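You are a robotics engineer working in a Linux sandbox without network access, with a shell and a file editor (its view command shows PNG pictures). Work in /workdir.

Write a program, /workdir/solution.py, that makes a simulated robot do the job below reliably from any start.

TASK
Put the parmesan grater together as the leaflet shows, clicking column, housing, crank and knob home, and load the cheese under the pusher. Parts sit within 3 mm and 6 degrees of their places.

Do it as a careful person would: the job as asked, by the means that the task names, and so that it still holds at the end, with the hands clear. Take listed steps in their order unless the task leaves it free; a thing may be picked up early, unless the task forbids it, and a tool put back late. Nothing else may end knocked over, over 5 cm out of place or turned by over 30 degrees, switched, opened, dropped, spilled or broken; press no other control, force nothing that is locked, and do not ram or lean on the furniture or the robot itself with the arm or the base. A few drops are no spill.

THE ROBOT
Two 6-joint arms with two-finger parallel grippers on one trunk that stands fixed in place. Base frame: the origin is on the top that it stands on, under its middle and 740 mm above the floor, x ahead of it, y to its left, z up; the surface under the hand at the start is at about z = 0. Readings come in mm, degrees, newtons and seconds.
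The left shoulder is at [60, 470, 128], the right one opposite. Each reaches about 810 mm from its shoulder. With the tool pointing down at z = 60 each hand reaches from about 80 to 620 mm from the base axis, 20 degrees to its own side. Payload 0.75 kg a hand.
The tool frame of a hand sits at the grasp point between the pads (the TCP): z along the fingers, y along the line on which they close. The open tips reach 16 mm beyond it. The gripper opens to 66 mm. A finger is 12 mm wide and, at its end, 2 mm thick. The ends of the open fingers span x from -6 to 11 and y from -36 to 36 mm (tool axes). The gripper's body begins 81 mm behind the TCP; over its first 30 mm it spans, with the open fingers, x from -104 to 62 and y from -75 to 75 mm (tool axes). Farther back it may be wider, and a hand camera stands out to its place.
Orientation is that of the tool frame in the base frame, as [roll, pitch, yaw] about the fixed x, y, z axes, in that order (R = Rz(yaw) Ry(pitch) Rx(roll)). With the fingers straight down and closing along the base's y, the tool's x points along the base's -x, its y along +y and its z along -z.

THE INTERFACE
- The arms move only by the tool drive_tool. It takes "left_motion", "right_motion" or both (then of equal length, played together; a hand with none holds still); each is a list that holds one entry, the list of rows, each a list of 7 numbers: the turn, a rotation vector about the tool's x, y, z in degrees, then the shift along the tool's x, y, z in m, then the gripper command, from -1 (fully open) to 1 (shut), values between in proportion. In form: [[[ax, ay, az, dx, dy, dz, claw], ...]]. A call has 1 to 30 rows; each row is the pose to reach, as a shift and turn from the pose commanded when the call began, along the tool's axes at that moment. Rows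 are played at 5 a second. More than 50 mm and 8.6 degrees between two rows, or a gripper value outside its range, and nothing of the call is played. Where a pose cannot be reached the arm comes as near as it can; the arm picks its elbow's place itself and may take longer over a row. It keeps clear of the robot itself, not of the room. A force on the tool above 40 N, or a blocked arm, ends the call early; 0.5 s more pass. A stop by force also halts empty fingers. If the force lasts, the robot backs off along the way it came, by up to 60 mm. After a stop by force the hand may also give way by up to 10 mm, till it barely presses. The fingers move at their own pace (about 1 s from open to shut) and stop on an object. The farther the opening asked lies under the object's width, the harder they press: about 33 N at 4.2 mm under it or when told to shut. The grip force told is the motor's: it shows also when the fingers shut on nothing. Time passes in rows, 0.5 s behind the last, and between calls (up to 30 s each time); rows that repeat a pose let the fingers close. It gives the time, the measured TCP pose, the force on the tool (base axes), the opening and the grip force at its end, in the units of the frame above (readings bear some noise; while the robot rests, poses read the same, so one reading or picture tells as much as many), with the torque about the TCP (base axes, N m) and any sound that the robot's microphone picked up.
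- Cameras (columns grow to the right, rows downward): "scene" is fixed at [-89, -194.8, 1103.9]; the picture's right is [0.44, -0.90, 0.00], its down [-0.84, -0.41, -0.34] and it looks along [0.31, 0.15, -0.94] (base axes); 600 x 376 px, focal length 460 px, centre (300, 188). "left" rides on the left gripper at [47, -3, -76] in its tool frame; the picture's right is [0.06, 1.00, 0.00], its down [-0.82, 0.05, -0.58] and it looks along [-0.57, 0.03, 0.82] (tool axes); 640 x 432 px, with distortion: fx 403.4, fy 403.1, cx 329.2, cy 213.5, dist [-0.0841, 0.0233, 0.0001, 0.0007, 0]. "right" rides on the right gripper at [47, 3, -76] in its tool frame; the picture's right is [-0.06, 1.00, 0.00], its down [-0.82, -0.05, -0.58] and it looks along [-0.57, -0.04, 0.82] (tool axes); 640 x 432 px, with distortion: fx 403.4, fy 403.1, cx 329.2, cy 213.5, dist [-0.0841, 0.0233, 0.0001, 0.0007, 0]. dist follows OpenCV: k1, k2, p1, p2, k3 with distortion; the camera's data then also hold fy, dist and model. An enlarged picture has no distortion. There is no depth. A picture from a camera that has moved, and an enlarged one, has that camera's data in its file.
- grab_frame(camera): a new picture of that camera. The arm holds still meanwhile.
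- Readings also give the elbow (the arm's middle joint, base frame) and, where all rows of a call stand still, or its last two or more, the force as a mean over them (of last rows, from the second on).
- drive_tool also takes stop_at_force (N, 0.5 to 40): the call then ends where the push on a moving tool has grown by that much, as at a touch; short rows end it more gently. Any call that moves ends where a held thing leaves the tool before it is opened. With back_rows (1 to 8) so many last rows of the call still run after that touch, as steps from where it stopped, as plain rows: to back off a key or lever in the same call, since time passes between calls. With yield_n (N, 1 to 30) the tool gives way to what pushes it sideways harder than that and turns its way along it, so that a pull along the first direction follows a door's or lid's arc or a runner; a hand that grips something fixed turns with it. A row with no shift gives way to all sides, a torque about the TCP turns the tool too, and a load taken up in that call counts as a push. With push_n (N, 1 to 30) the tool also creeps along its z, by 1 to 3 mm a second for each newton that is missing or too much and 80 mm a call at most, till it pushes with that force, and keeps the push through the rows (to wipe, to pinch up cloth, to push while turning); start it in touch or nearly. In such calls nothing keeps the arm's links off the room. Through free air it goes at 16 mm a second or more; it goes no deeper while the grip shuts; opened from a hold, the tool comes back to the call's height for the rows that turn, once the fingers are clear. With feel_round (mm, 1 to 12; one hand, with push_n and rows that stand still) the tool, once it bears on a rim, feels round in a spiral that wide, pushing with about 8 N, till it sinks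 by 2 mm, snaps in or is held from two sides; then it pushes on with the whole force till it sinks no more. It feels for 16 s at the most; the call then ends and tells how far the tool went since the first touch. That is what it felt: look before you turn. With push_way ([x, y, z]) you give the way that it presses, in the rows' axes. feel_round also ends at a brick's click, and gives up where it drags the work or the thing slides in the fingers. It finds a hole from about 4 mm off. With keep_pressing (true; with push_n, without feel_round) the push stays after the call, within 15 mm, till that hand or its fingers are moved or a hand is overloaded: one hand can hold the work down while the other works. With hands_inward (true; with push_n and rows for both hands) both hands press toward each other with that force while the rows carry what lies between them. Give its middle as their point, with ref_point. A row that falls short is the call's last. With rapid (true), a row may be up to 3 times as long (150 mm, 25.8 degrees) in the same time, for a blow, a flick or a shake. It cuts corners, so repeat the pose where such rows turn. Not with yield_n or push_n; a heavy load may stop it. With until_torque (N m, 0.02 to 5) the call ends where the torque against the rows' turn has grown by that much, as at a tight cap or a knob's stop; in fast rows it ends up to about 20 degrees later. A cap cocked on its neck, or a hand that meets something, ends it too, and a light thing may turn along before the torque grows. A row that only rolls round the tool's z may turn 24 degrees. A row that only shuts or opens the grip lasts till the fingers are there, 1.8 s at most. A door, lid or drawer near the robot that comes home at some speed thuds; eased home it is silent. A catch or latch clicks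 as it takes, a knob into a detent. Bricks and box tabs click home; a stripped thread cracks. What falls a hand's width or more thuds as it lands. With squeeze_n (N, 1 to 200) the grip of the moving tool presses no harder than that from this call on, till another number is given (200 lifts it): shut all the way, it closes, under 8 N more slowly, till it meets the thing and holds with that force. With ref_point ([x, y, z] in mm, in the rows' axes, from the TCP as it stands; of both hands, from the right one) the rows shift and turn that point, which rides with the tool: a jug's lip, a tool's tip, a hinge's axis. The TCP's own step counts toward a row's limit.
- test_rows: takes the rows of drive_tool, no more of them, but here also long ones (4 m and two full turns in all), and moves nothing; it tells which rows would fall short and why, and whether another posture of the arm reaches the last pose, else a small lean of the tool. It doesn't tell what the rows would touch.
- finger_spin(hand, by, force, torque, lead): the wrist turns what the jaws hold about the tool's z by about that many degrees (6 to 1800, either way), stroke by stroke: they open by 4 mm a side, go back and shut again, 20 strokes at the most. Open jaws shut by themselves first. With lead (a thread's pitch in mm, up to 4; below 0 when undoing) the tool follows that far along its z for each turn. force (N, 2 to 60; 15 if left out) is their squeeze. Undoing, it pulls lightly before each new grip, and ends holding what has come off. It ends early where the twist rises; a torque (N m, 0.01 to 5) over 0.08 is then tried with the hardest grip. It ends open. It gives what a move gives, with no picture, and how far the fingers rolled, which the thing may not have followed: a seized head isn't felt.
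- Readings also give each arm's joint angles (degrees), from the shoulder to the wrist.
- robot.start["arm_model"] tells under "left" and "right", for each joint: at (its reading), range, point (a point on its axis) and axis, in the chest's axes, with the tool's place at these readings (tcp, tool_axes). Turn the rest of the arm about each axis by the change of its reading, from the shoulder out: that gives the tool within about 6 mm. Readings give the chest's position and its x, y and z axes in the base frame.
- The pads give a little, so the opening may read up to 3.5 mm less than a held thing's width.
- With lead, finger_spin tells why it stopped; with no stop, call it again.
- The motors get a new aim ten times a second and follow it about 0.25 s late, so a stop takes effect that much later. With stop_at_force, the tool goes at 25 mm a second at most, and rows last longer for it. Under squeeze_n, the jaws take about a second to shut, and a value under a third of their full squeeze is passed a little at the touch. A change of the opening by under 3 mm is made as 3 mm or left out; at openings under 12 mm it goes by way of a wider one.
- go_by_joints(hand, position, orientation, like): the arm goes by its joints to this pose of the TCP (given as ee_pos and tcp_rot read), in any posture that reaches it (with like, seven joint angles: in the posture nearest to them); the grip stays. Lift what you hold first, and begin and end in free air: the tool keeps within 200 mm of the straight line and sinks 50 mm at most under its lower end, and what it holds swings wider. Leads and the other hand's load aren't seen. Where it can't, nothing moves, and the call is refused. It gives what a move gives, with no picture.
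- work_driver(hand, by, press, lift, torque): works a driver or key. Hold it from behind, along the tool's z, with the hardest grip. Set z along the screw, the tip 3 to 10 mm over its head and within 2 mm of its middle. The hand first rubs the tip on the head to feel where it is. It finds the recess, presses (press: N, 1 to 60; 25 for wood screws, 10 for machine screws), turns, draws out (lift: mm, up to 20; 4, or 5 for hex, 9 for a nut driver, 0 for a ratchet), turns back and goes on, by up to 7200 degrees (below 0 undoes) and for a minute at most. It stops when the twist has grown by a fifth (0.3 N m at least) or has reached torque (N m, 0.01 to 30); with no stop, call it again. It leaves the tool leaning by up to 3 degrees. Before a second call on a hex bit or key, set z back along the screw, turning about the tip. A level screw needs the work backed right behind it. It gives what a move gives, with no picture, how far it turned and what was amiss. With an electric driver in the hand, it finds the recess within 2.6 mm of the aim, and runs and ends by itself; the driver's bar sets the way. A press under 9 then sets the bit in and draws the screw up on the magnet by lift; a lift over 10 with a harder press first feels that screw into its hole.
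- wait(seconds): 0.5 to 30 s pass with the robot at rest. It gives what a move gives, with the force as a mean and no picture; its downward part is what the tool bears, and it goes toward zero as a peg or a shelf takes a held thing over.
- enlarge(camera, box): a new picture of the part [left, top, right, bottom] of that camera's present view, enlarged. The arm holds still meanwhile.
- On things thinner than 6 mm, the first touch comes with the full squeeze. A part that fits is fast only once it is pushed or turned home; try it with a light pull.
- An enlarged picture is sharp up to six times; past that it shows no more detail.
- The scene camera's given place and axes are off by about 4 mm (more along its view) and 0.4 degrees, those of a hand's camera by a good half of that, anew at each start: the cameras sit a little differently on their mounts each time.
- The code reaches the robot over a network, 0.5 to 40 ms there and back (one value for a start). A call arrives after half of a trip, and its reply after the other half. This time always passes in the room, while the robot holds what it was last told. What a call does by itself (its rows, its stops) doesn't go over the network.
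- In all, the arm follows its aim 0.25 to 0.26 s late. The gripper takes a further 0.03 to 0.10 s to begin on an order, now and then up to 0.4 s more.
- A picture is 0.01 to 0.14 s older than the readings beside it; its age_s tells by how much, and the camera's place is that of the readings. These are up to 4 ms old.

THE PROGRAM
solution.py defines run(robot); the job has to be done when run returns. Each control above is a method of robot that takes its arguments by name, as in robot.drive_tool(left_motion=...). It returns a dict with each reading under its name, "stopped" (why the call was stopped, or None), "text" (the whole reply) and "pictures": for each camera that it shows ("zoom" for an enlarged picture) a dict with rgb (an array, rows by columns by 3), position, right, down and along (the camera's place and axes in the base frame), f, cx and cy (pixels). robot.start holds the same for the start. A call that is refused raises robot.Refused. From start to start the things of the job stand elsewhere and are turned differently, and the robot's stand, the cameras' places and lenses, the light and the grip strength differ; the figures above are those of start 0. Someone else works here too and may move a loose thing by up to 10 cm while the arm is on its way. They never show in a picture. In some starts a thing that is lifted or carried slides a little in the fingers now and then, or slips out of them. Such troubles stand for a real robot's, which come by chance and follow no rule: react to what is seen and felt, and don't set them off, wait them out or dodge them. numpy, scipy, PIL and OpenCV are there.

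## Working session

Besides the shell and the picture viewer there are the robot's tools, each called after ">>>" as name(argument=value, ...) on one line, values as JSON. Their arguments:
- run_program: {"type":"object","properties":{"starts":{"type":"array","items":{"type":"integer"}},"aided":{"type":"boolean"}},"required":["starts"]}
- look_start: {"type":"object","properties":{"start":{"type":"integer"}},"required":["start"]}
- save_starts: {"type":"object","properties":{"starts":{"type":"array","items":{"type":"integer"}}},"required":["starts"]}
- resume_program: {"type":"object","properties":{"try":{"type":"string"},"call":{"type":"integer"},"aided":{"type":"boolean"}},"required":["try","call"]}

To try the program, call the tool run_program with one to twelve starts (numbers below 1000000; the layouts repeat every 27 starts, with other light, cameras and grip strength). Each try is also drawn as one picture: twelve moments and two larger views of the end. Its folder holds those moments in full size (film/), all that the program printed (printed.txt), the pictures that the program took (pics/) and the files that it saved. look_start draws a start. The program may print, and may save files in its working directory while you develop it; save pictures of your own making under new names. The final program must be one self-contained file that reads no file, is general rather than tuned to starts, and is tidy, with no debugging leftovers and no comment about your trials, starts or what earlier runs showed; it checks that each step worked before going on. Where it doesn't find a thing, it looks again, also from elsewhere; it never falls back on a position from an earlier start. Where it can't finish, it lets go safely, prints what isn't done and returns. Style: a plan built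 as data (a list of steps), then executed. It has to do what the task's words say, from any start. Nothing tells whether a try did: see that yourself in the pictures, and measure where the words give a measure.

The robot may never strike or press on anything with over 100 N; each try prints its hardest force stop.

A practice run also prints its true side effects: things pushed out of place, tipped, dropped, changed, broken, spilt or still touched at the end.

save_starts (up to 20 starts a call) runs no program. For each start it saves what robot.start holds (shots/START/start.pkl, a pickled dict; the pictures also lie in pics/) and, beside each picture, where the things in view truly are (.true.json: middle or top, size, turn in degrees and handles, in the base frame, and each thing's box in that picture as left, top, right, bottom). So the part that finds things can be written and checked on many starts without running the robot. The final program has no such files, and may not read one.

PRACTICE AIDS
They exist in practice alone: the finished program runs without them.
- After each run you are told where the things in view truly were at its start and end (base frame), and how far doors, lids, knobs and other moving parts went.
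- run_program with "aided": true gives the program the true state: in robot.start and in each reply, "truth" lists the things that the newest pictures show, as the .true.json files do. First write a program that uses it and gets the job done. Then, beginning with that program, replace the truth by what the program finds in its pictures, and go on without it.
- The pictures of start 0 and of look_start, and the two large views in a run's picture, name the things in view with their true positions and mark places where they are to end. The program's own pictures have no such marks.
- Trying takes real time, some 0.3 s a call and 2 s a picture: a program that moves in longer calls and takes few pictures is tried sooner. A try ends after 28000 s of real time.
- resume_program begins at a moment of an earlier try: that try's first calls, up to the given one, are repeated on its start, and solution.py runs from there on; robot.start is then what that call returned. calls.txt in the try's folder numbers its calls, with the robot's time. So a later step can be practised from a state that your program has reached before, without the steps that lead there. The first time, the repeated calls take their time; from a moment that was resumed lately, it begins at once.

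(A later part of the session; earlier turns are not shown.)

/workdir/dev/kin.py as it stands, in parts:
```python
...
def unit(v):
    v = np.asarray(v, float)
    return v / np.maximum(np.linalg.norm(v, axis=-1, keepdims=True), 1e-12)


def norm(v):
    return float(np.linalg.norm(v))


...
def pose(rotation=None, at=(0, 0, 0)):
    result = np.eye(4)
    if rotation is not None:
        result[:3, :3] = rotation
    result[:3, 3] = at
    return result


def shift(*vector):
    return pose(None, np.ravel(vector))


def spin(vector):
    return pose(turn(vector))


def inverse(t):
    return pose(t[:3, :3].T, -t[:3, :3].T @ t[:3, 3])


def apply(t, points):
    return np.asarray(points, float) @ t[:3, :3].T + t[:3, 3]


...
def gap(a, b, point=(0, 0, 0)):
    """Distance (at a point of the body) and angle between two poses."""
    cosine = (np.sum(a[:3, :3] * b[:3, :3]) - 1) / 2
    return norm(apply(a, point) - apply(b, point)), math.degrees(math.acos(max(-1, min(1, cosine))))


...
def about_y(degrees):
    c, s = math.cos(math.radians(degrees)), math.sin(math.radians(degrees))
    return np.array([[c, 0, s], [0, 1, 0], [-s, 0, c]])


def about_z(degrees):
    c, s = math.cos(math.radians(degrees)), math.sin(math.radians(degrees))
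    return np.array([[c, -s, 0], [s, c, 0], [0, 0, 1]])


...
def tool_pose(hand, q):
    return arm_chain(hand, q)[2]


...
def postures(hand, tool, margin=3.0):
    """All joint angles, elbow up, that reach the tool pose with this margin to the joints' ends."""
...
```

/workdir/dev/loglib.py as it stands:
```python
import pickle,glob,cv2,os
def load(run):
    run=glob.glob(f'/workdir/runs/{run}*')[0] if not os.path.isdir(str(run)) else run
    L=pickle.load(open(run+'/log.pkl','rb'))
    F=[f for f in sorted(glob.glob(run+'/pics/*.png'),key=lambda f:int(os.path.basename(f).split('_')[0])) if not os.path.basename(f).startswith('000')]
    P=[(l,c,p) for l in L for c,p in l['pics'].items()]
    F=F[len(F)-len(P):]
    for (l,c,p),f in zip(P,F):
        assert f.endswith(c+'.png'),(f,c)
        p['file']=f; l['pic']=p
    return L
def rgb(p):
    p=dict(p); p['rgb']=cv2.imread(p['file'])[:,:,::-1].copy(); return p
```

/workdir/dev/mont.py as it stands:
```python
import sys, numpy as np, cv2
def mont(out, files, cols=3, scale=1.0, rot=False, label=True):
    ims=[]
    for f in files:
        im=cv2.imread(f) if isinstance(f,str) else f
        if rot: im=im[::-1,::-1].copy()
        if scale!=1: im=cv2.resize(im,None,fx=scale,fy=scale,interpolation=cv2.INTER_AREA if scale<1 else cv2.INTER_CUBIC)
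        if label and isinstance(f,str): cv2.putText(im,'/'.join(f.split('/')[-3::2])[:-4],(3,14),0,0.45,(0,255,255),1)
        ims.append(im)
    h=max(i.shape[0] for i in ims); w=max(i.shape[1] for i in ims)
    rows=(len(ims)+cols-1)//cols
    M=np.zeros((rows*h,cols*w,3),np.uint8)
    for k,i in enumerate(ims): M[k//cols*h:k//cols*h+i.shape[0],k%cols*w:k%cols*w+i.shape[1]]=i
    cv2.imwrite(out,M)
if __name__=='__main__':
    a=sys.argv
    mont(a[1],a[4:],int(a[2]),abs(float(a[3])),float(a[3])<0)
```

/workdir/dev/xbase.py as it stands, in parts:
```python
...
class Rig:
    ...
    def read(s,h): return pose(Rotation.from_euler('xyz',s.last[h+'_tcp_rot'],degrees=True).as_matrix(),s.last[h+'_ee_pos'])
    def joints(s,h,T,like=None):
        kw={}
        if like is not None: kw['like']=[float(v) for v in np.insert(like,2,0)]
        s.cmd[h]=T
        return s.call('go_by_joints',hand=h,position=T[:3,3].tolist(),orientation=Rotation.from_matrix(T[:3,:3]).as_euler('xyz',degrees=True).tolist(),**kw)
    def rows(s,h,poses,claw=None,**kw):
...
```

View /workdir/pics/m.png

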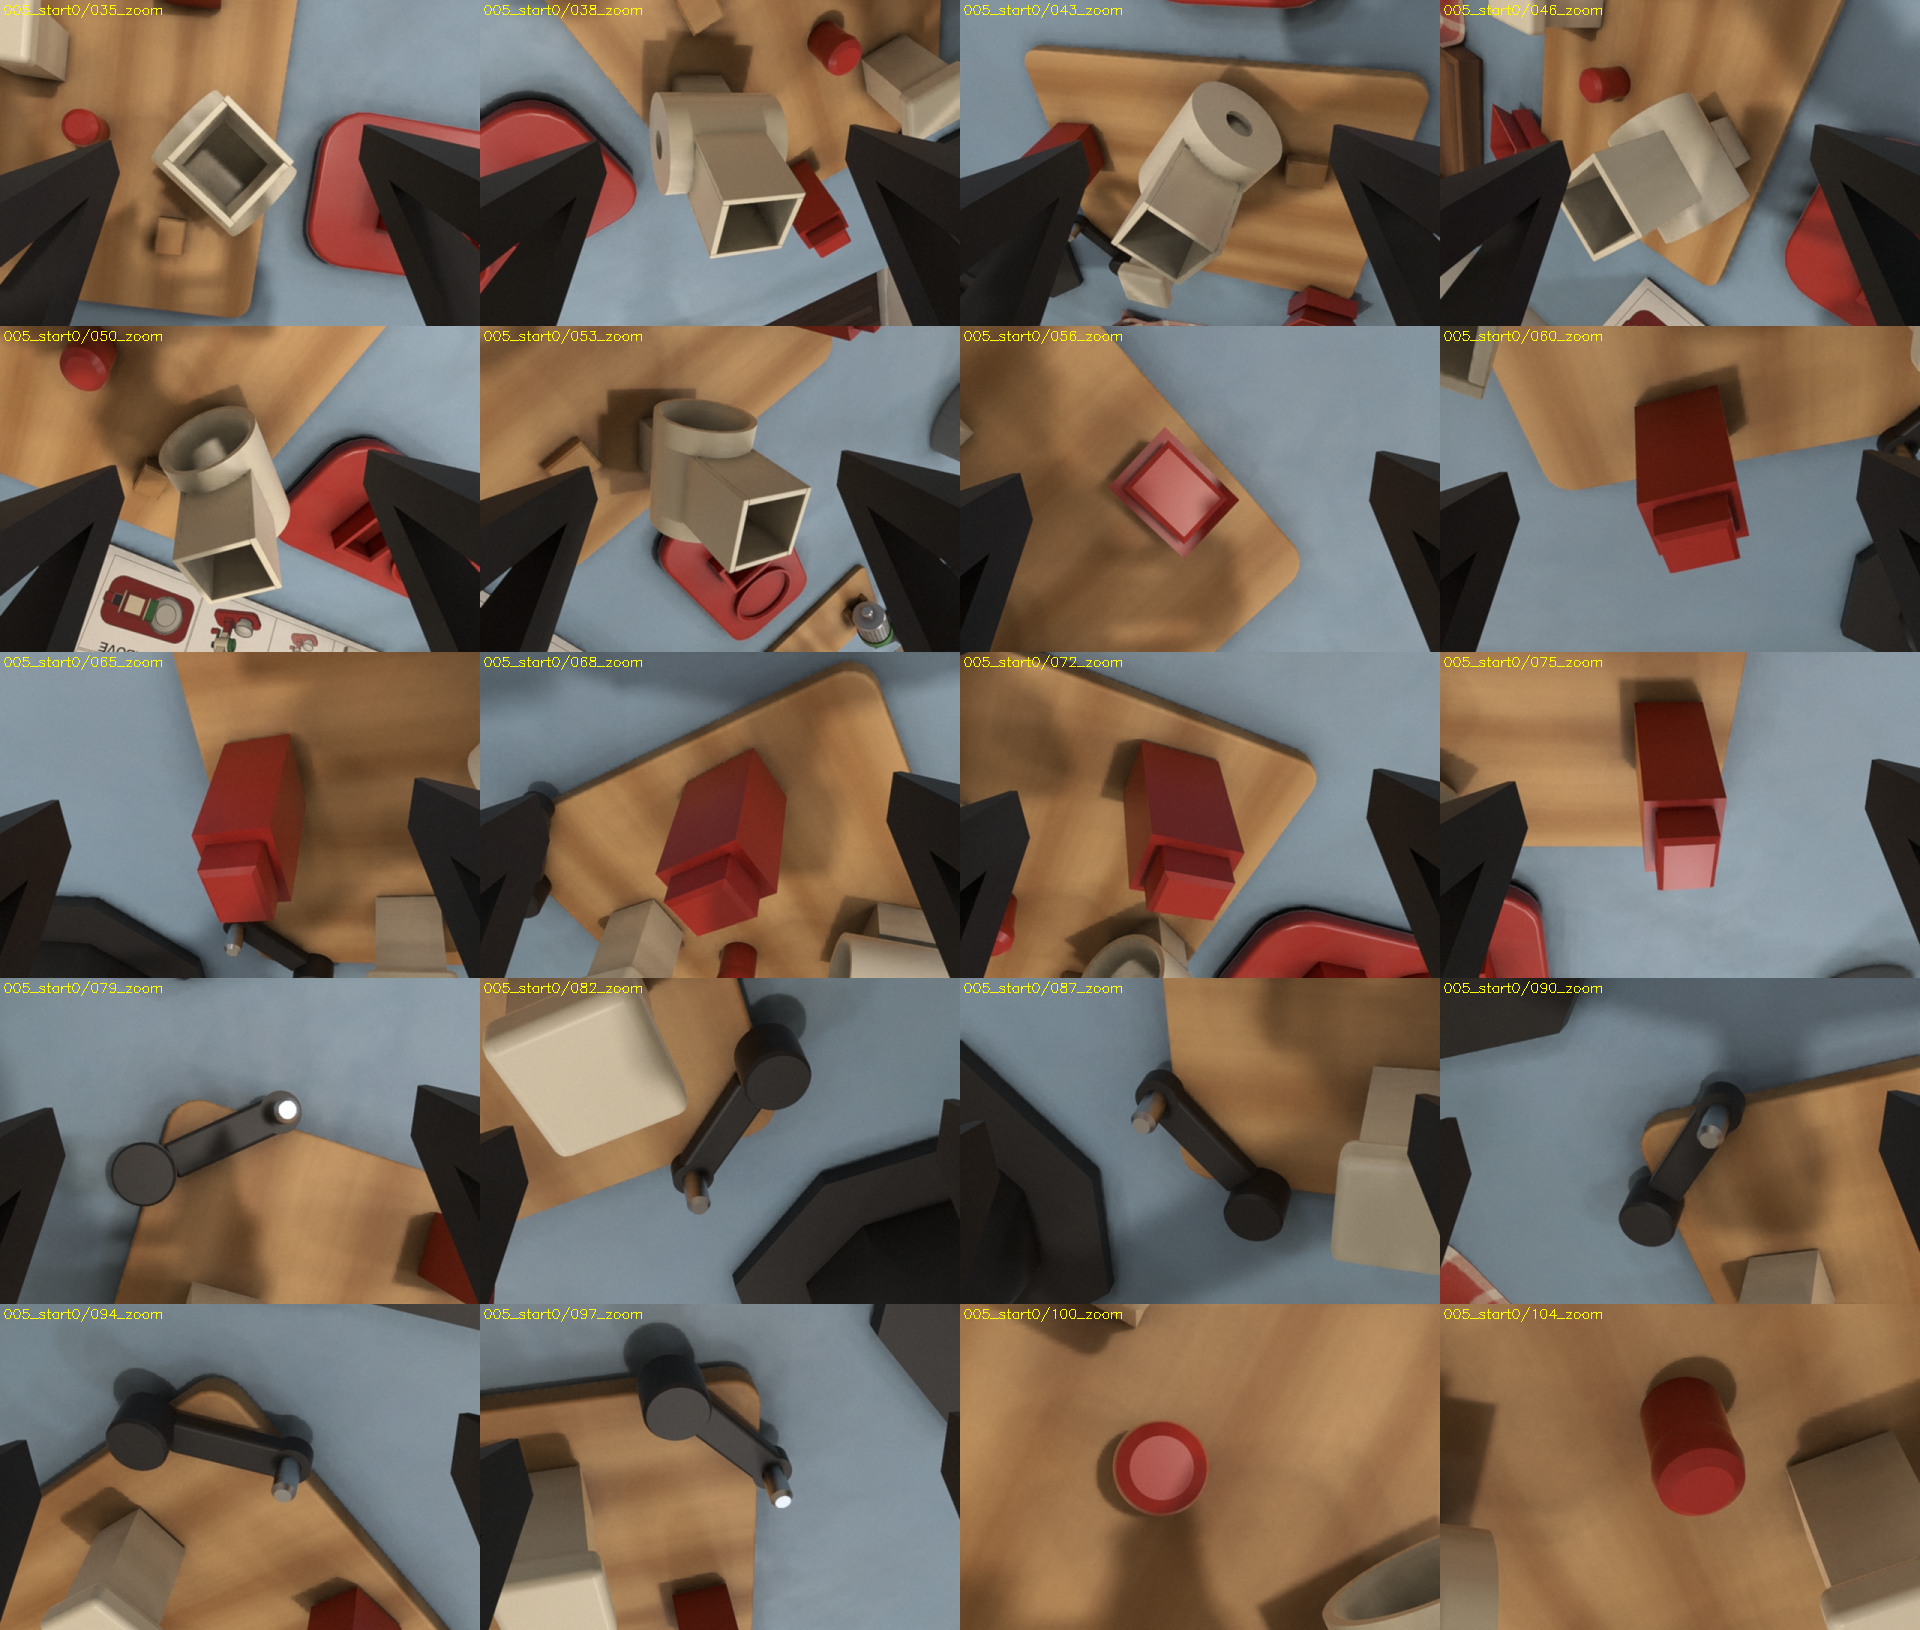

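View /workdir/pics/m2.png

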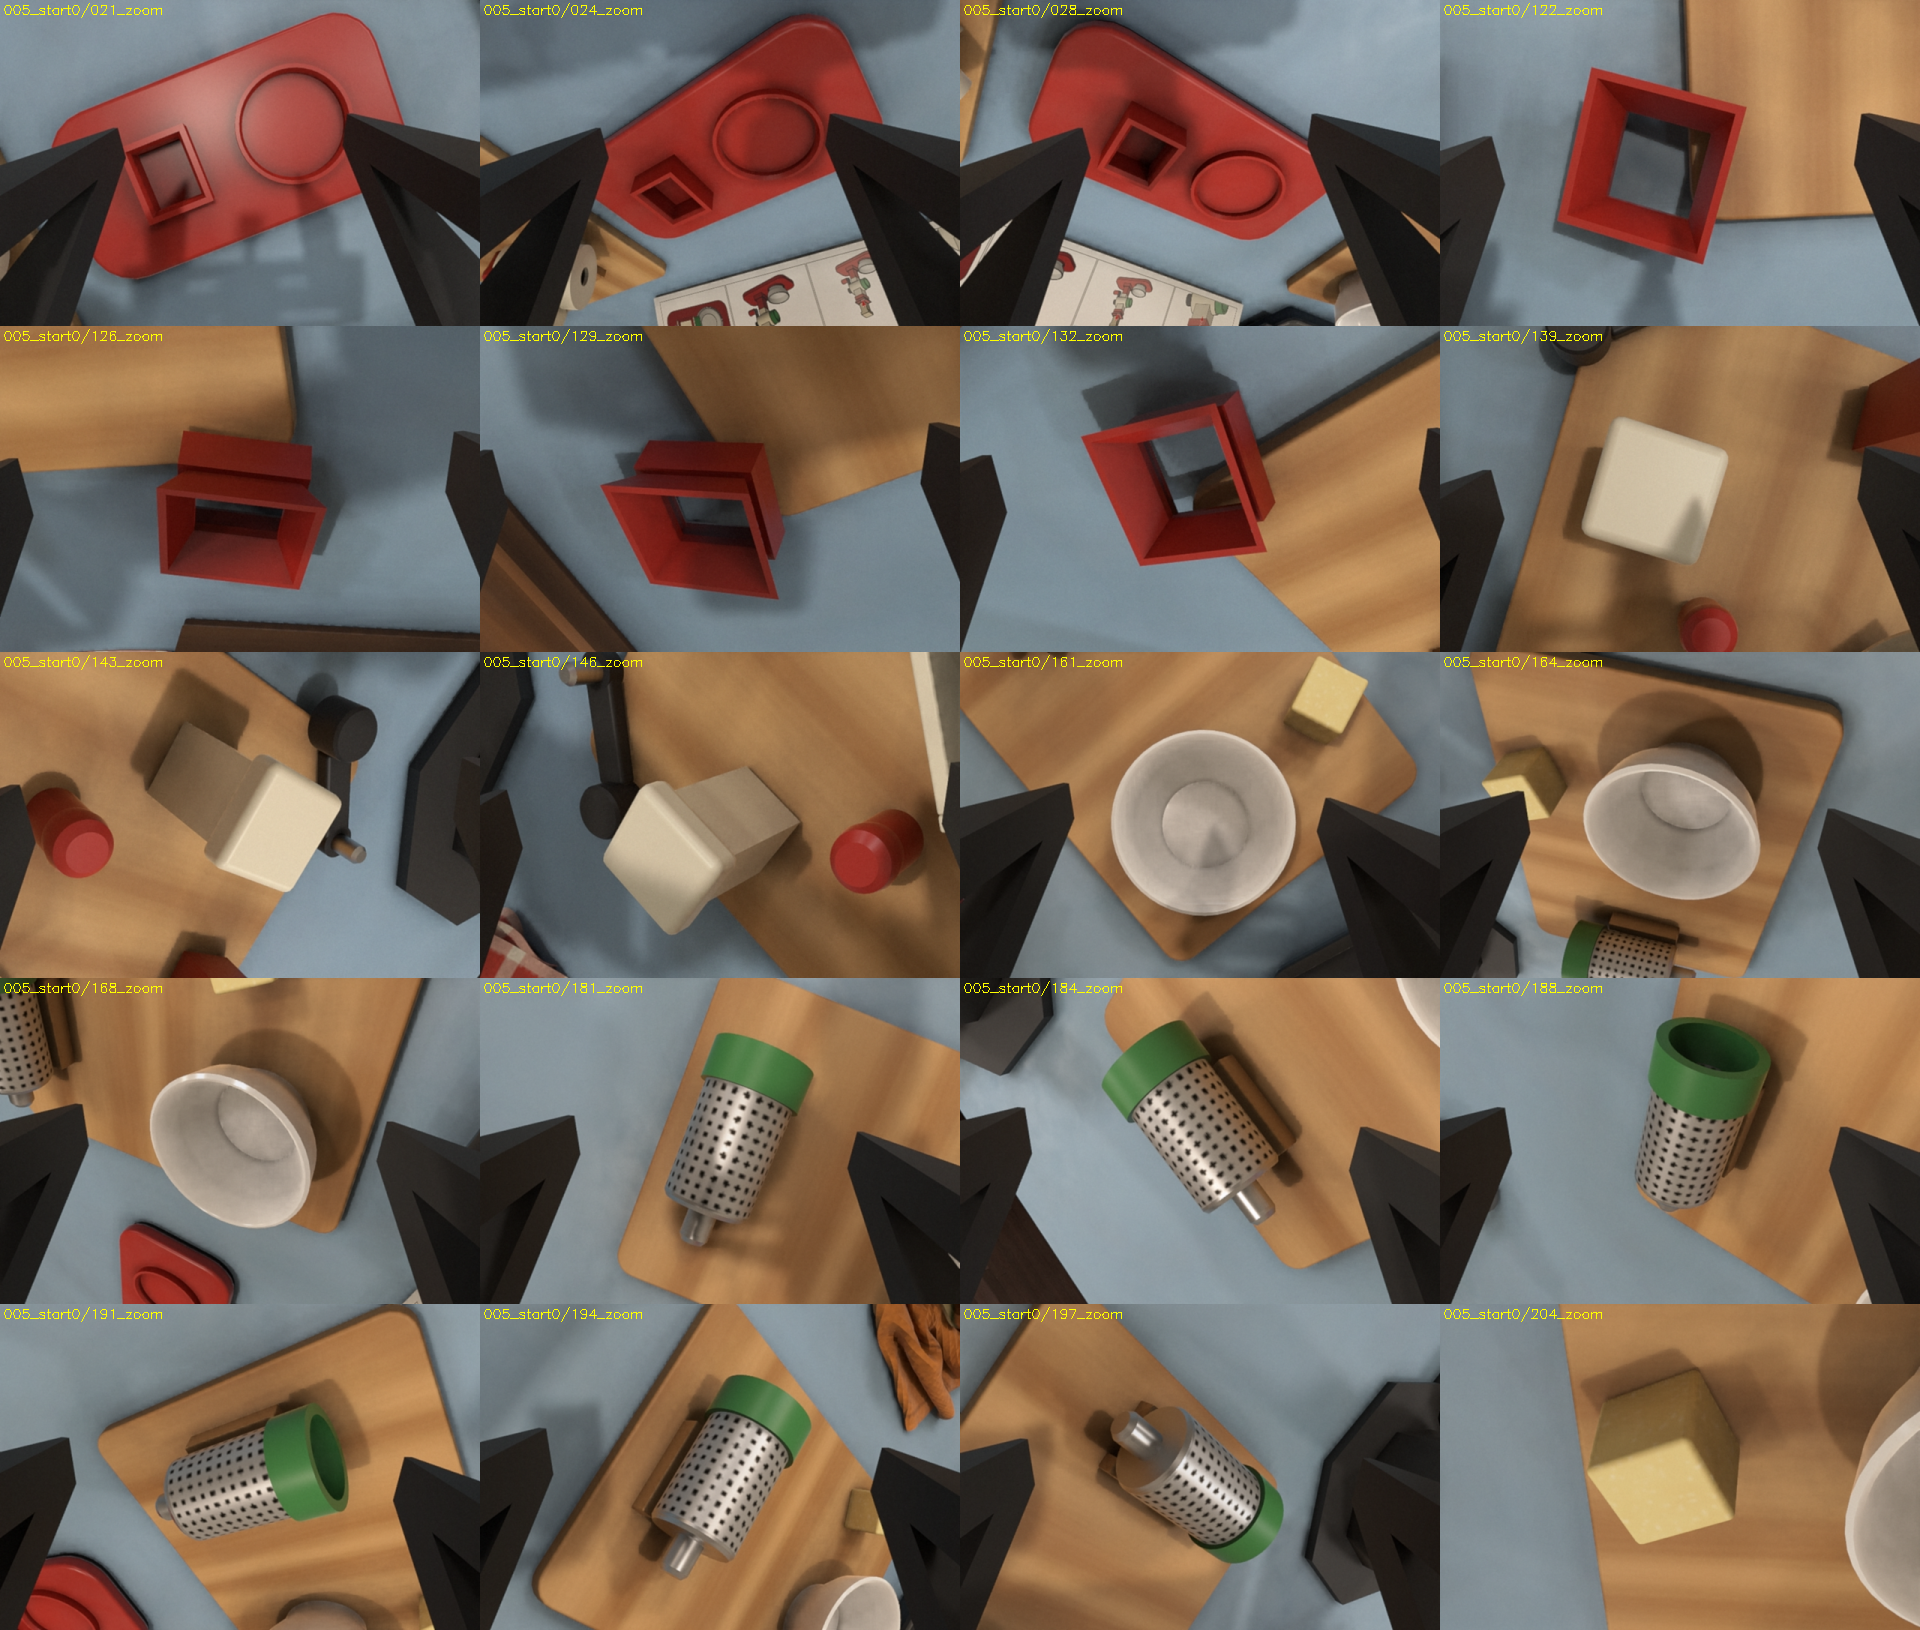

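```bash
cd /workdir && cat > dev/shape.py <<'E'


# ----------------------------------------------------------------------------------------------
# Shapes: solids lofted through rings, and the edges of them that an eye sees
# ----------------------------------------------------------------------------------------------
def oblong(half_x, half_y, z, corner=0.0, steps=6):
    """A level ring: a rectangle, with rounded corners if a radius is given."""
    points = []
    for quarter, (sx, sy) in enumerate([(1, 1), (-1, 1), (-1, -1), (1, -1)]):
        for a in (quarter + np.linspace(0, 1, steps + 1 if corner else 1)) * math.pi / 2:
            points.append([sx * (half_x - corner) + corner * math.cos(a),
                           sy * (half_y - corner) + corner * math.sin(a), z])
    return np.array(points)


def circles(*profile, sides=40):
    a = np.arange(sides) * 2 * math.pi / sides
    return [np.column_stack([r * np.cos(a), r * np.sin(a), np.full(sides, z)]) for r, z in profile]


def squares(*profile):
    return [oblong(half, half, z) for half, z in profile]


def loft(rings, place=np.eye(4), soft=(), tube=False):
    """Quads through the rings (up the outside, down the inside); soft rings show no crease."""
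    hard = [i not in soft for i in range(len(rings))]
    if not tube:
        rings = [0 * rings[0] + rings[0].mean(0), *rings, 0 * rings[-1] + rings[-1].mean(0)]
        hard = [False, *hard, False]
    v = apply(place, np.array(rings))
    beside, above = np.roll(v, -1, 1), np.roll(v, -1, 0)
    across = np.roll(above, -1, 1)
    normals = unit(np.cross(across - v, above - beside))
    bands, rims = (slice(None), slice(None)) if tube else (slice(0, -1), slice(1, -1))
    quads = np.stack([v, beside, across, above], 2)[bands].reshape(-1, 4, 3)
    round_edges = np.stack([v, beside, normals, np.roll(normals, 1, 0)], 2)[rims]
    long_edges = np.stack([v, above, normals, np.roll(normals, 1, 1)], 2)[bands]
    hard = np.concatenate([np.repeat(hard[rims], v.shape[1]), np.ones(len(quads), bool)])
    return quads, np.concatenate([round_edges, long_edges]).reshape(-1, 4, 3), hard


def sphere_points(count):
    i = np.arange(count) + 0.5
    z, a = 1 - 2 * i / count, math.pi * (1 + 5 ** 0.5) * i
    return np.column_stack([np.sqrt(1 - z * z) * np.cos(a), np.sqrt(1 - z * z) * np.sin(a), z])


def thin(count, most):
    """Indices of at most so many items, evenly spread."""
    return np.linspace(0, count - 1, min(count, most)).astype(int)


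class Shape:
    """A union of lofts with points sampled along its edges."""

    def __init__(self, *lofts, spacing=1.5):
        self.quads, edges, hard = (np.concatenate(item) for item in zip(*lofts))
        q = self.quads
        self.normals = unit(np.cross(q[:, 2] - q[:, 0], q[:, 3] - q[:, 1]))
        self.levels = np.sum(self.normals * q.mean(1), 1)
        self.corners = np.unique(q.reshape(-1, 3).round(3), axis=0)
        self.middle = (self.corners.min(0) + self.corners.max(0)) / 2
        self.radius = np.linalg.norm(self.corners - self.middle, axis=1).max()
        bend = np.sum(edges[:, 2] * edges[:, 3], 1)
        lengths = np.linalg.norm(edges[:, 1] - edges[:, 0], axis=1) * (bend < 0.99995)
        ends = np.cumsum(lengths)
        run = np.arange(spacing / 2, ends[-1], spacing)
        i = np.searchsorted(ends, run)
        share = ((ends[i] - run) / lengths[i])[:, None]
        self.dev = (i, share)  # DEV
        self.points = edges[i, 0] * share + edges[i, 1] * (1 - share)
        self.tangents = unit(edges[i, 1] - edges[i, 0])
        self.faces = edges[i, 2:]
        self.face_levels = np.einsum("nkj,nj->nk", self.faces, self.points)
        self.creased = hard[i] & (bend[i] < 0.88)

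    def hides(self, eye, points, depth=0.15):
        """Which points lie behind this shape, seen from the eye (all in the shape's frame)."""
        hidden = np.zeros(len(points), bool)
        rays = points - eye
        near = np.linalg.norm(np.cross(unit(rays), self.middle - eye), axis=1) < self.radius
        if near.any():
            front = self.normals @ eye > self.levels
            q = (self.quads[front] - eye).astype(np.float32)
            walls, rays = np.cross(q, np.roll(q, -1, 1)), rays[near].astype(np.float32)
            behind = points[near] @ self.normals[front].T < self.levels[front] - depth
            for k in range(4):
                behind &= rays @ walls[:, k].T <= 0
            hidden[near] = behind.any(1)
        return hidden

    def edges(self, eye, most):
        """Visible edge points, tangents (tangent x ray points outward) and which are outline."""
        facing = self.faces @ eye > self.face_levels
        outline = facing[:, 0] != facing[:, 1]
        i = np.flatnonzero(outline | (self.creased & facing[:, 0]))
        i = i[thin(len(i), most)]
        i = i[~self.hides(eye, self.points[i])]
        outward = np.cross(self.tangents[i], self.points[i] - eye)
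        flip = np.where(np.sum(outward * self.faces[i].sum(1), 1) < 0, -1.0, 1.0)
        return i, self.tangents[i] * flip[:, None], outline[i]
E
cat > dev/pshapes.py <<'E'
# parametric shapes for measuring
def slab(hx,hy,c,z0,z1,r0,r1,steps=6):
    R=[]
    for a in (0,30,60,90):
        i=r0*(1-math.sin(math.radians(a))); R.append(oblong(hx-i,hy-i,z0+r0*(1-math.cos(math.radians(a))),c-i,steps))
    for a in (90,60,30,0):
        i=r1*(1-math.sin(math.radians(a))); R.append(oblong(hx-i,hy-i,z1-r1*(1-math.cos(math.radians(a))),c-i,steps))
    return R
class D(dict): __getattr__=dict.__getitem__
PAR={
'base':D(hx=115,hy=60,c=30,z0=3,z1=18,r1=2.5,r0=0.5,rx=-42,ro=36,ri=33,rz=23,sx=45,sox=20,soy=24,six=16,siy=20,sz=38),
'column':D(hx=15,hy=19,z1=68,tx=10.5,ty=14.5,z2=79,ux=8.5,uy=12.5,z3=82),
'housing':D(fx=15,fy=19,az=44,r=28,ri=23.5,x0=-33,x1=35,rh=8,co=22,ci=19,top=118),
'drum':D(rc=26,ri=20,zc=22,r=22,z1=81,r2=20,z2=84,rs=7,z3=102,r3=5.5,z4=104),
'hopper':D(so=25.5,si=23,sz=14,no=22,ni=19,to=30,ti=27,top=32),
'pusher':D(h=16.5,z1=56,c=21,top=66,cr=4,r=2.5),
'cheese':D(h=15.5,top=31,cr=1.5,r=1.0),
'crank':D(r=13,z=21,r2=12,z2=22,L=62,rb=9,zb=9,aw=7,az=8,rp=4.5,zp=25,rq=3.2,zq=27),
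'knob':D(r0=11,z1=20,r1=11.5,z2=24,r2=12.5,z3=29,r3=12,r4=8.5,top=33),
'bowl':D(r0=30,z1=6,r1=31,z2=22,r2=42,z3=46,r3=48,r4=47.5,top=47,r5=45,r6=26,z6=5),
'wide':D(hx=110,hy=135,c=15,top=12,r=1.5),
'small':D(hx=100,hy=135,c=15,top=12,r=1.5),
}
ALONG=spin([0,90,0])
BUILD={
'base':lambda p:[loft(slab(p.hx,p.hy,p.c,p.z0,p.z1,p.r0,p.r1),soft=range(8)),
   loft(circles((p.ro,p.z1),(p.ro,p.rz),(p.ri,p.rz),(p.ri,p.z1)),shift(p.rx,0,0),tube=True),
   loft([oblong(p.sox,p.soy,p.z1),oblong(p.sox,p.soy,p.sz),oblong(p.six,p.siy,p.sz),oblong(p.six,p.siy,p.z1)],shift(p.sx,0,0),tube=True)],
'column':lambda p:[loft([oblong(p.hx,p.hy,0),oblong(p.hx,p.hy,p.z1),oblong(p.tx,p.ty,p.z1),oblong(p.tx,p.ty,p.z2),oblong(p.ux,p.uy,p.z3)])],
'housing':lambda p:[loft([oblong(p.fx,p.fy,0),oblong(p.fx,p.fy,p.az-20)],soft=[1]),
   loft(circles((p.r,p.x0),(p.r,p.x1),(p.rh,p.x1),(p.rh,p.x1-4),(p.ri,p.x1-4),(p.ri,p.x0)),shift(0,0,p.az)@ALONG,tube=True,soft=[4]),
   loft(squares((p.co,p.az+17),(p.co,p.top),(p.ci,p.top),(p.ci,p.az+17)),tube=True,soft=[0,3])],
'drum':lambda p:[loft(circles((p.ri,60),(p.ri,0),(p.rc,0),(p.rc,p.zc),(p.r,p.zc),(p.r,p.z1),(p.r2,p.z2),(p.rs,p.z2),(p.rs,p.z3),(p.r3,p.z4)),soft=[0])],
'hopper':lambda p:[loft(squares((p.so,0),(p.so,p.sz),(p.no,p.sz),(p.to,p.top),(p.ti,p.top),(p.ni,p.sz),(p.ni,p.sz-2),(p.si,p.sz-2),(p.si,0)),tube=True)],
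'pusher':lambda p:[loft(squares((p.h,0),(p.h,p.z1))),loft(slab(p.c,p.c,p.cr,p.z1,p.top,p.r,p.r,4),soft=range(8))],
'cheese':lambda p:[loft(squares((p.h,0),(p.h,p.top)))],
'crank':lambda p:[loft(circles((p.r,0),(p.r,p.z),(p.r2,p.z2))),loft(circles((p.rb,0),(p.rb,p.zb),(p.rp,p.zb),(p.rp,p.zp),(p.rq,p.zq)),shift(p.L,0,0)),
   loft([oblong(p.L/2-7,p.aw,0),oblong(p.L/2-7,p.aw,p.az)],shift(p.L/2+2,0,0))],
'knob':lambda p:[loft(circles((p.r0,0),(p.r1,p.z1),(p.r2,p.z2),(p.r3,p.z3),(p.r4,p.top)),soft=[1,2])],
'bowl':lambda p:[loft(circles((p.r0,0),(p.r1,p.z1),(p.r2,p.z2),(p.r3,p.z3),(p.r4,p.top),(p.r5,p.top),(p.r2-3,p.z2+1),(p.r6,p.z6),sides=60),soft=[1,2,3,4,6])],
'wide':lambda p:[loft(slab(p.hx,p.hy,p.c,0,p.top,p.r,p.r),soft=range(8))],
'small':lambda p:[loft(slab(p.hx,p.hy,p.c,0,p.top,p.r,p.r),soft=range(8))],
}
TRUE={'grater base':'base','grater column':'column','grater housing':'housing','grating drum':'drum','grater hopper':'hopper','cheese pusher':'pusher','parmesan chunk':'cheese','grater crank':'crank','grater knob':'knob','cheese bowl':'bowl','wide parts board':'wide','small parts board':'small'}
E
cat > dev/dv.py <<'E'
import sys,os
sys.path.insert(0,'/workdir/dev')
for f in ('kin','shape','pshapes'): exec(open(f'/workdir/dev/{f}.py').read())
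from loglib import *
from mont import mont
np.set_printoptions(precision=2,suppress=True,linewidth=160)
def campose(p): return pose(Rotation.from_matrix(np.column_stack([p['right'],p['down'],p['along']])).as_matrix(),p['position'])
class DView:
    def __init__(s,p):
        im=rgb(p)['rgb'] if 'rgb' not in p else p['rgb']
        s.f=p['f']; s.c=np.array([p['cx'],p['cy']])-0.5
        if p.get('dist') is not None:
            K=np.array([[p['f'],0,s.c[0]],[0,p['fy'],s.c[1]],[0,0,1]]); K2=K.copy(); K2[1,1]=p['f']
            im=cv2.undistort(im,K,np.array(p['dist']),None,K2)
        s.im=im; s.T=campose(p); s.T0=s.T.copy()
    def grads(s):
        g=cv2.GaussianBlur(s.im.astype(np.float32),(0,0),0.9)
        k=(8*np.sqrt(cv2.blur(g.max(2),(7,7))/128+0.05))[...,None]
        return cv2.Sobel(g,cv2.CV_32F,1,0)/8,cv2.Sobel(g,cv2.CV_32F,0,1)/8
    def px(s,c): return s.f*c[...,:2]/c[...,2:]+s.c
    def fingers(s):
        m=(cv2.blur(s.im,(5,5)).max(2)<62).astype(np.uint8)
        n,lab=cv2.connectedComponents(m)
        keep=set(lab[-1,[0,-1]])|set(lab[-100,[0,-1]])
        return cv2.dilate((np.isin(lab,list(keep-{0}))).astype(np.uint8),np.ones((15,15)))>0
def samples(v,n,S,P,most=400,mask=None):
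    eye=apply(inverse(P[n]),v.T[:3,3]); i,t,o=S[n].edges(eye,most)
    W=apply(P[n],S[n].points[i]); c=apply(inverse(v.T),W); u=v.px(c)
    ok=(c[:,2]>20)&np.all((u>3)&(u<np.array(v.im.shape[1::-1])-4),1)
    if mask is not None: ok[ok]&=~mask[u[ok,1].astype(int),u[ok,0].astype(int)]
    for m in P:
        if m!=n and ok.any() and m not in('wide','small'): ok[ok]&=~S[m].hides(apply(inverse(P[m]),v.T[:3,3]),apply(inverse(P[m]),W[ok]),1.0)
    tc=t@(inverse(v.T)@P[n])[:3,:3].T
    nn=unit(np.cross(tc,c)[:,:2])
    return i[ok],W[ok],c[ok],u[ok],nn[ok],o[ok]
def peaks(G,u,nn,reach,K=3):
    d=np.arange(-reach-1,reach+2,dtype=np.float32)
    m=(u[:,None]+d[None,:,None]*nn[:,None]).astype(np.float32)
    gx,gy=(cv2.remap(g,m,None,cv2.INTER_LINEAR) for g in G)
    nx,ny=nn[:,0,None,None],nn[:,1,None,None]
    gn=np.linalg.norm(gx*nx+gy*ny,axis=2); gt=np.linalg.norm(gx*ny-gy*nx,axis=2)
    a,b,c=gn[:,:-2],gn[:,1:-1],gn[:,2:]
    st=np.where((b>a)&(b>=c),np.maximum(b-2*gt[:,1:-1]-0.8,0),0)
    off=d[1:-1]+0.5*(a-c)/np.minimum(a-2*b+c,-1e-6)
    k=np.argsort(-st,1)[:,:K]
    st=np.take_along_axis(st,k,1); return np.where(st>0,np.take_along_axis(off,k,1),0),st/(st+3)
def draw(v,S,P,scale=1):
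    im=cv2.resize(v.im[:,:,::-1],None,fx=scale,fy=scale,interpolation=cv2.INTER_CUBIC)
    for n in P:
        for x,y in (samples(v,n,S,P,900)[3]+0.5)*scale-0.5: cv2.circle(im,(int(x*16),int(y*16)),12,(0,255,0),-1,cv2.LINE_AA,4)
    return im
def truepose(t,S):
    n=TRUE[t['name']]; R=about_z(t['yaw'])
    if n=='drum': R=about_z(t['yaw'])@about_y(90)
    if n in('wide','small'): return pose(R,[*t['centre'][:2],0])
    T=pose(R,t['centre']-R@S[n].middle)
    if t['tilt']==0: T[2,3]=t['foot_top_z'][0]
    return T
E
cat > dev/t1.py <<'E'
from dv import *
L=load('005'); S={n:Shape(*BUILD[n](PAR[n])) for n in PAR}
P={}
for l in L:
    for t in l['r'].get('truth',[]):
        if t['name'] in TRUE: P[TRUE[t['name']]]=truepose(t,S)
V=[DView(l['pic']) for l in L if l['name']=='grab_frame'][1::10]
mont('pics/m.png',[draw(v,S,P) for v in V[:6]],3,1)
for l in L[30:80]:
    if l['name']=='drive_tool':
        h='right'; qc=min(postures(h,l['cmd'][h],-5),key=lambda q:abs(q-l['q'][h]).sum())
        print(l['q'][h],l['q'][h]-qc,l['tool'][h][:3,3]-l['cmd'][h][:3,3],np.array(gap(tool_pose(h,l['q'][h]),l['tool'][h])),l['r'][h+'_ft_force'])
E
python3 dev/t1.py
```

```text
[  34.5   36.7   47.9   -1.5  117.8 -123.3] [-0.18  0.43  1.12 -0.05 -0.13  0.47] [-0.85 -2.53 -7.54] [0.4  0.07] [-12.1, -7.7, -4.4]
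[ 45.   36.6  49.1   1.6 114.  132. ] [-0.29  1.94  0.33  0.05 -0.11 -0.61] [  2.4   -0.61 -16.86] [0.19 0.07] [8.2, 7.6, 0.8]
[ 45.   36.6  49.1   1.6 113.9 132.3] [-0.29  1.94  0.33  0.05 -0.21 -0.31] [  2.6   -0.41 -16.96] [0.16 0.06] [10.7, 10.1, 1.6]
[ 64.   23.6  75.3 -20.6 110.5  42.1] [-0.18  1.98 -0.26  0.24  0.3   0.22] [  1.     1.41 -11.48] [0.41 0.21] [4.9, 8.9, 0.8]
[ 43.5 -18.7 120.1  -1.8  66.    5. ] [ 0.45  0.97  0.6  -0.26 -0.59  0.53] [-1.06  1.04 -8.26] [0.42 0.13] [3.3, 5.4, 2.6]
[ 16.5  14.5  86.3  20.9 101.5 -50.6] [ 0.02  0.28  1.32 -0.23 -0.67  0.14] [-2.14 -1.12 -8.02] [0.47 0.04] [-8.0, -2.1, -1.7]
[ 49.5   3.2  98.5   0.7 106.2  -4.3] [-0.22  1.16  0.32  0.1  -0.57 -0.42] [ 1.92  0.5  -7.45] [0.46 0.17] [6.2, 5.2, 1.3]
[  36.5    4.1   98.7    4.5   91.8 -139.1] [ 0.18  0.24  0.45 -0.12 -0.03  0.02] [-1.88 -0.61 -3.19] [0.15 0.13] [-2.2, -0.4, 2.0]
[ 53.1   7.9  94.4   1.   93.5 123.5] [-0.28  0.2   1.13  0.1  -0.28 -0.61] [-1.54 -4.24 -6.57] [0.52 0.11] [-2.5, -4.5, -1.3]
[ 55.    8.5  93.7   0.7  93.8 150.3] [-0.08  0.42  0.93  0.18 -0.17 -0.13] [-1.98 -2.55 -6.24] [0.34 0.11] [-3.5, -5.7, -0.6]
[ 76.3  -7.6 112.8 -11.   85.7 102.3] [-0.19  1.02  0.05  0.13 -0.04  0.35] [ 0.59  0.01 -5.05] [0.3  0.09] [1.8, 6.6, 0.2]
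[ 58.  -43.5 138.9  -1.2  70.7  27.9] [ 0.5   0.73  0.04 -0.41  0.1   0.82] [-0.19  0.25 -2.28] [0.35 0.08] [0.8, 4.8, 4.0]
[ 20.6 -20.6 125.2  13.9  81.  -84.5] [ 0.36  0.14  1.08 -0.47 -0.29  0.34] [-4.11 -1.61 -6.08] [0.2  0.02] [-5.7, -1.2, -3.5]
[ 22.4 -11.7 120.    1.6  99.7  -1.2] [-0.44 -0.1   1.17 -0.05 -0.31 -0.39] [-3.88 -3.47 -4.3 ] [0.43 0.08] [-4.4, -3.4, -2.4]
[  18.7   -1.2  105.4   -3.6   93.9 -147.6] [ 0.04  0.14  0.94 -0.04  0.03 -0.  ] [-4.08 -1.21 -4.39] [0.12 0.13] [-6.1, -1.8, -1.1]
[ 40.5  -2.6 107.3   0.1  94.  118.9] [-0.36  1.    0.15 -0.08 -0.04 -0.67] [ 1.49 -1.43 -5.09] [0.3  0.11] [6.4, 4.4, 1.8]
[ 41.3  -2.6 107.3   0.2  94.1 128.3] [-0.3   1.08  0.06 -0.1   0.06 -0.18] [ 1.26 -1.17 -4.9 ] [0.4 0.1] [3.0, 2.1, 0.0]
[ 74.  -27.2 129.4 -10.5  92.4  90.6] [-0.82  0.52  0.08  0.2   0.1  -0.29] [ 1.18 -1.2  -1.71] [0.2  0.06] [2.0, 5.2, 2.2]
```

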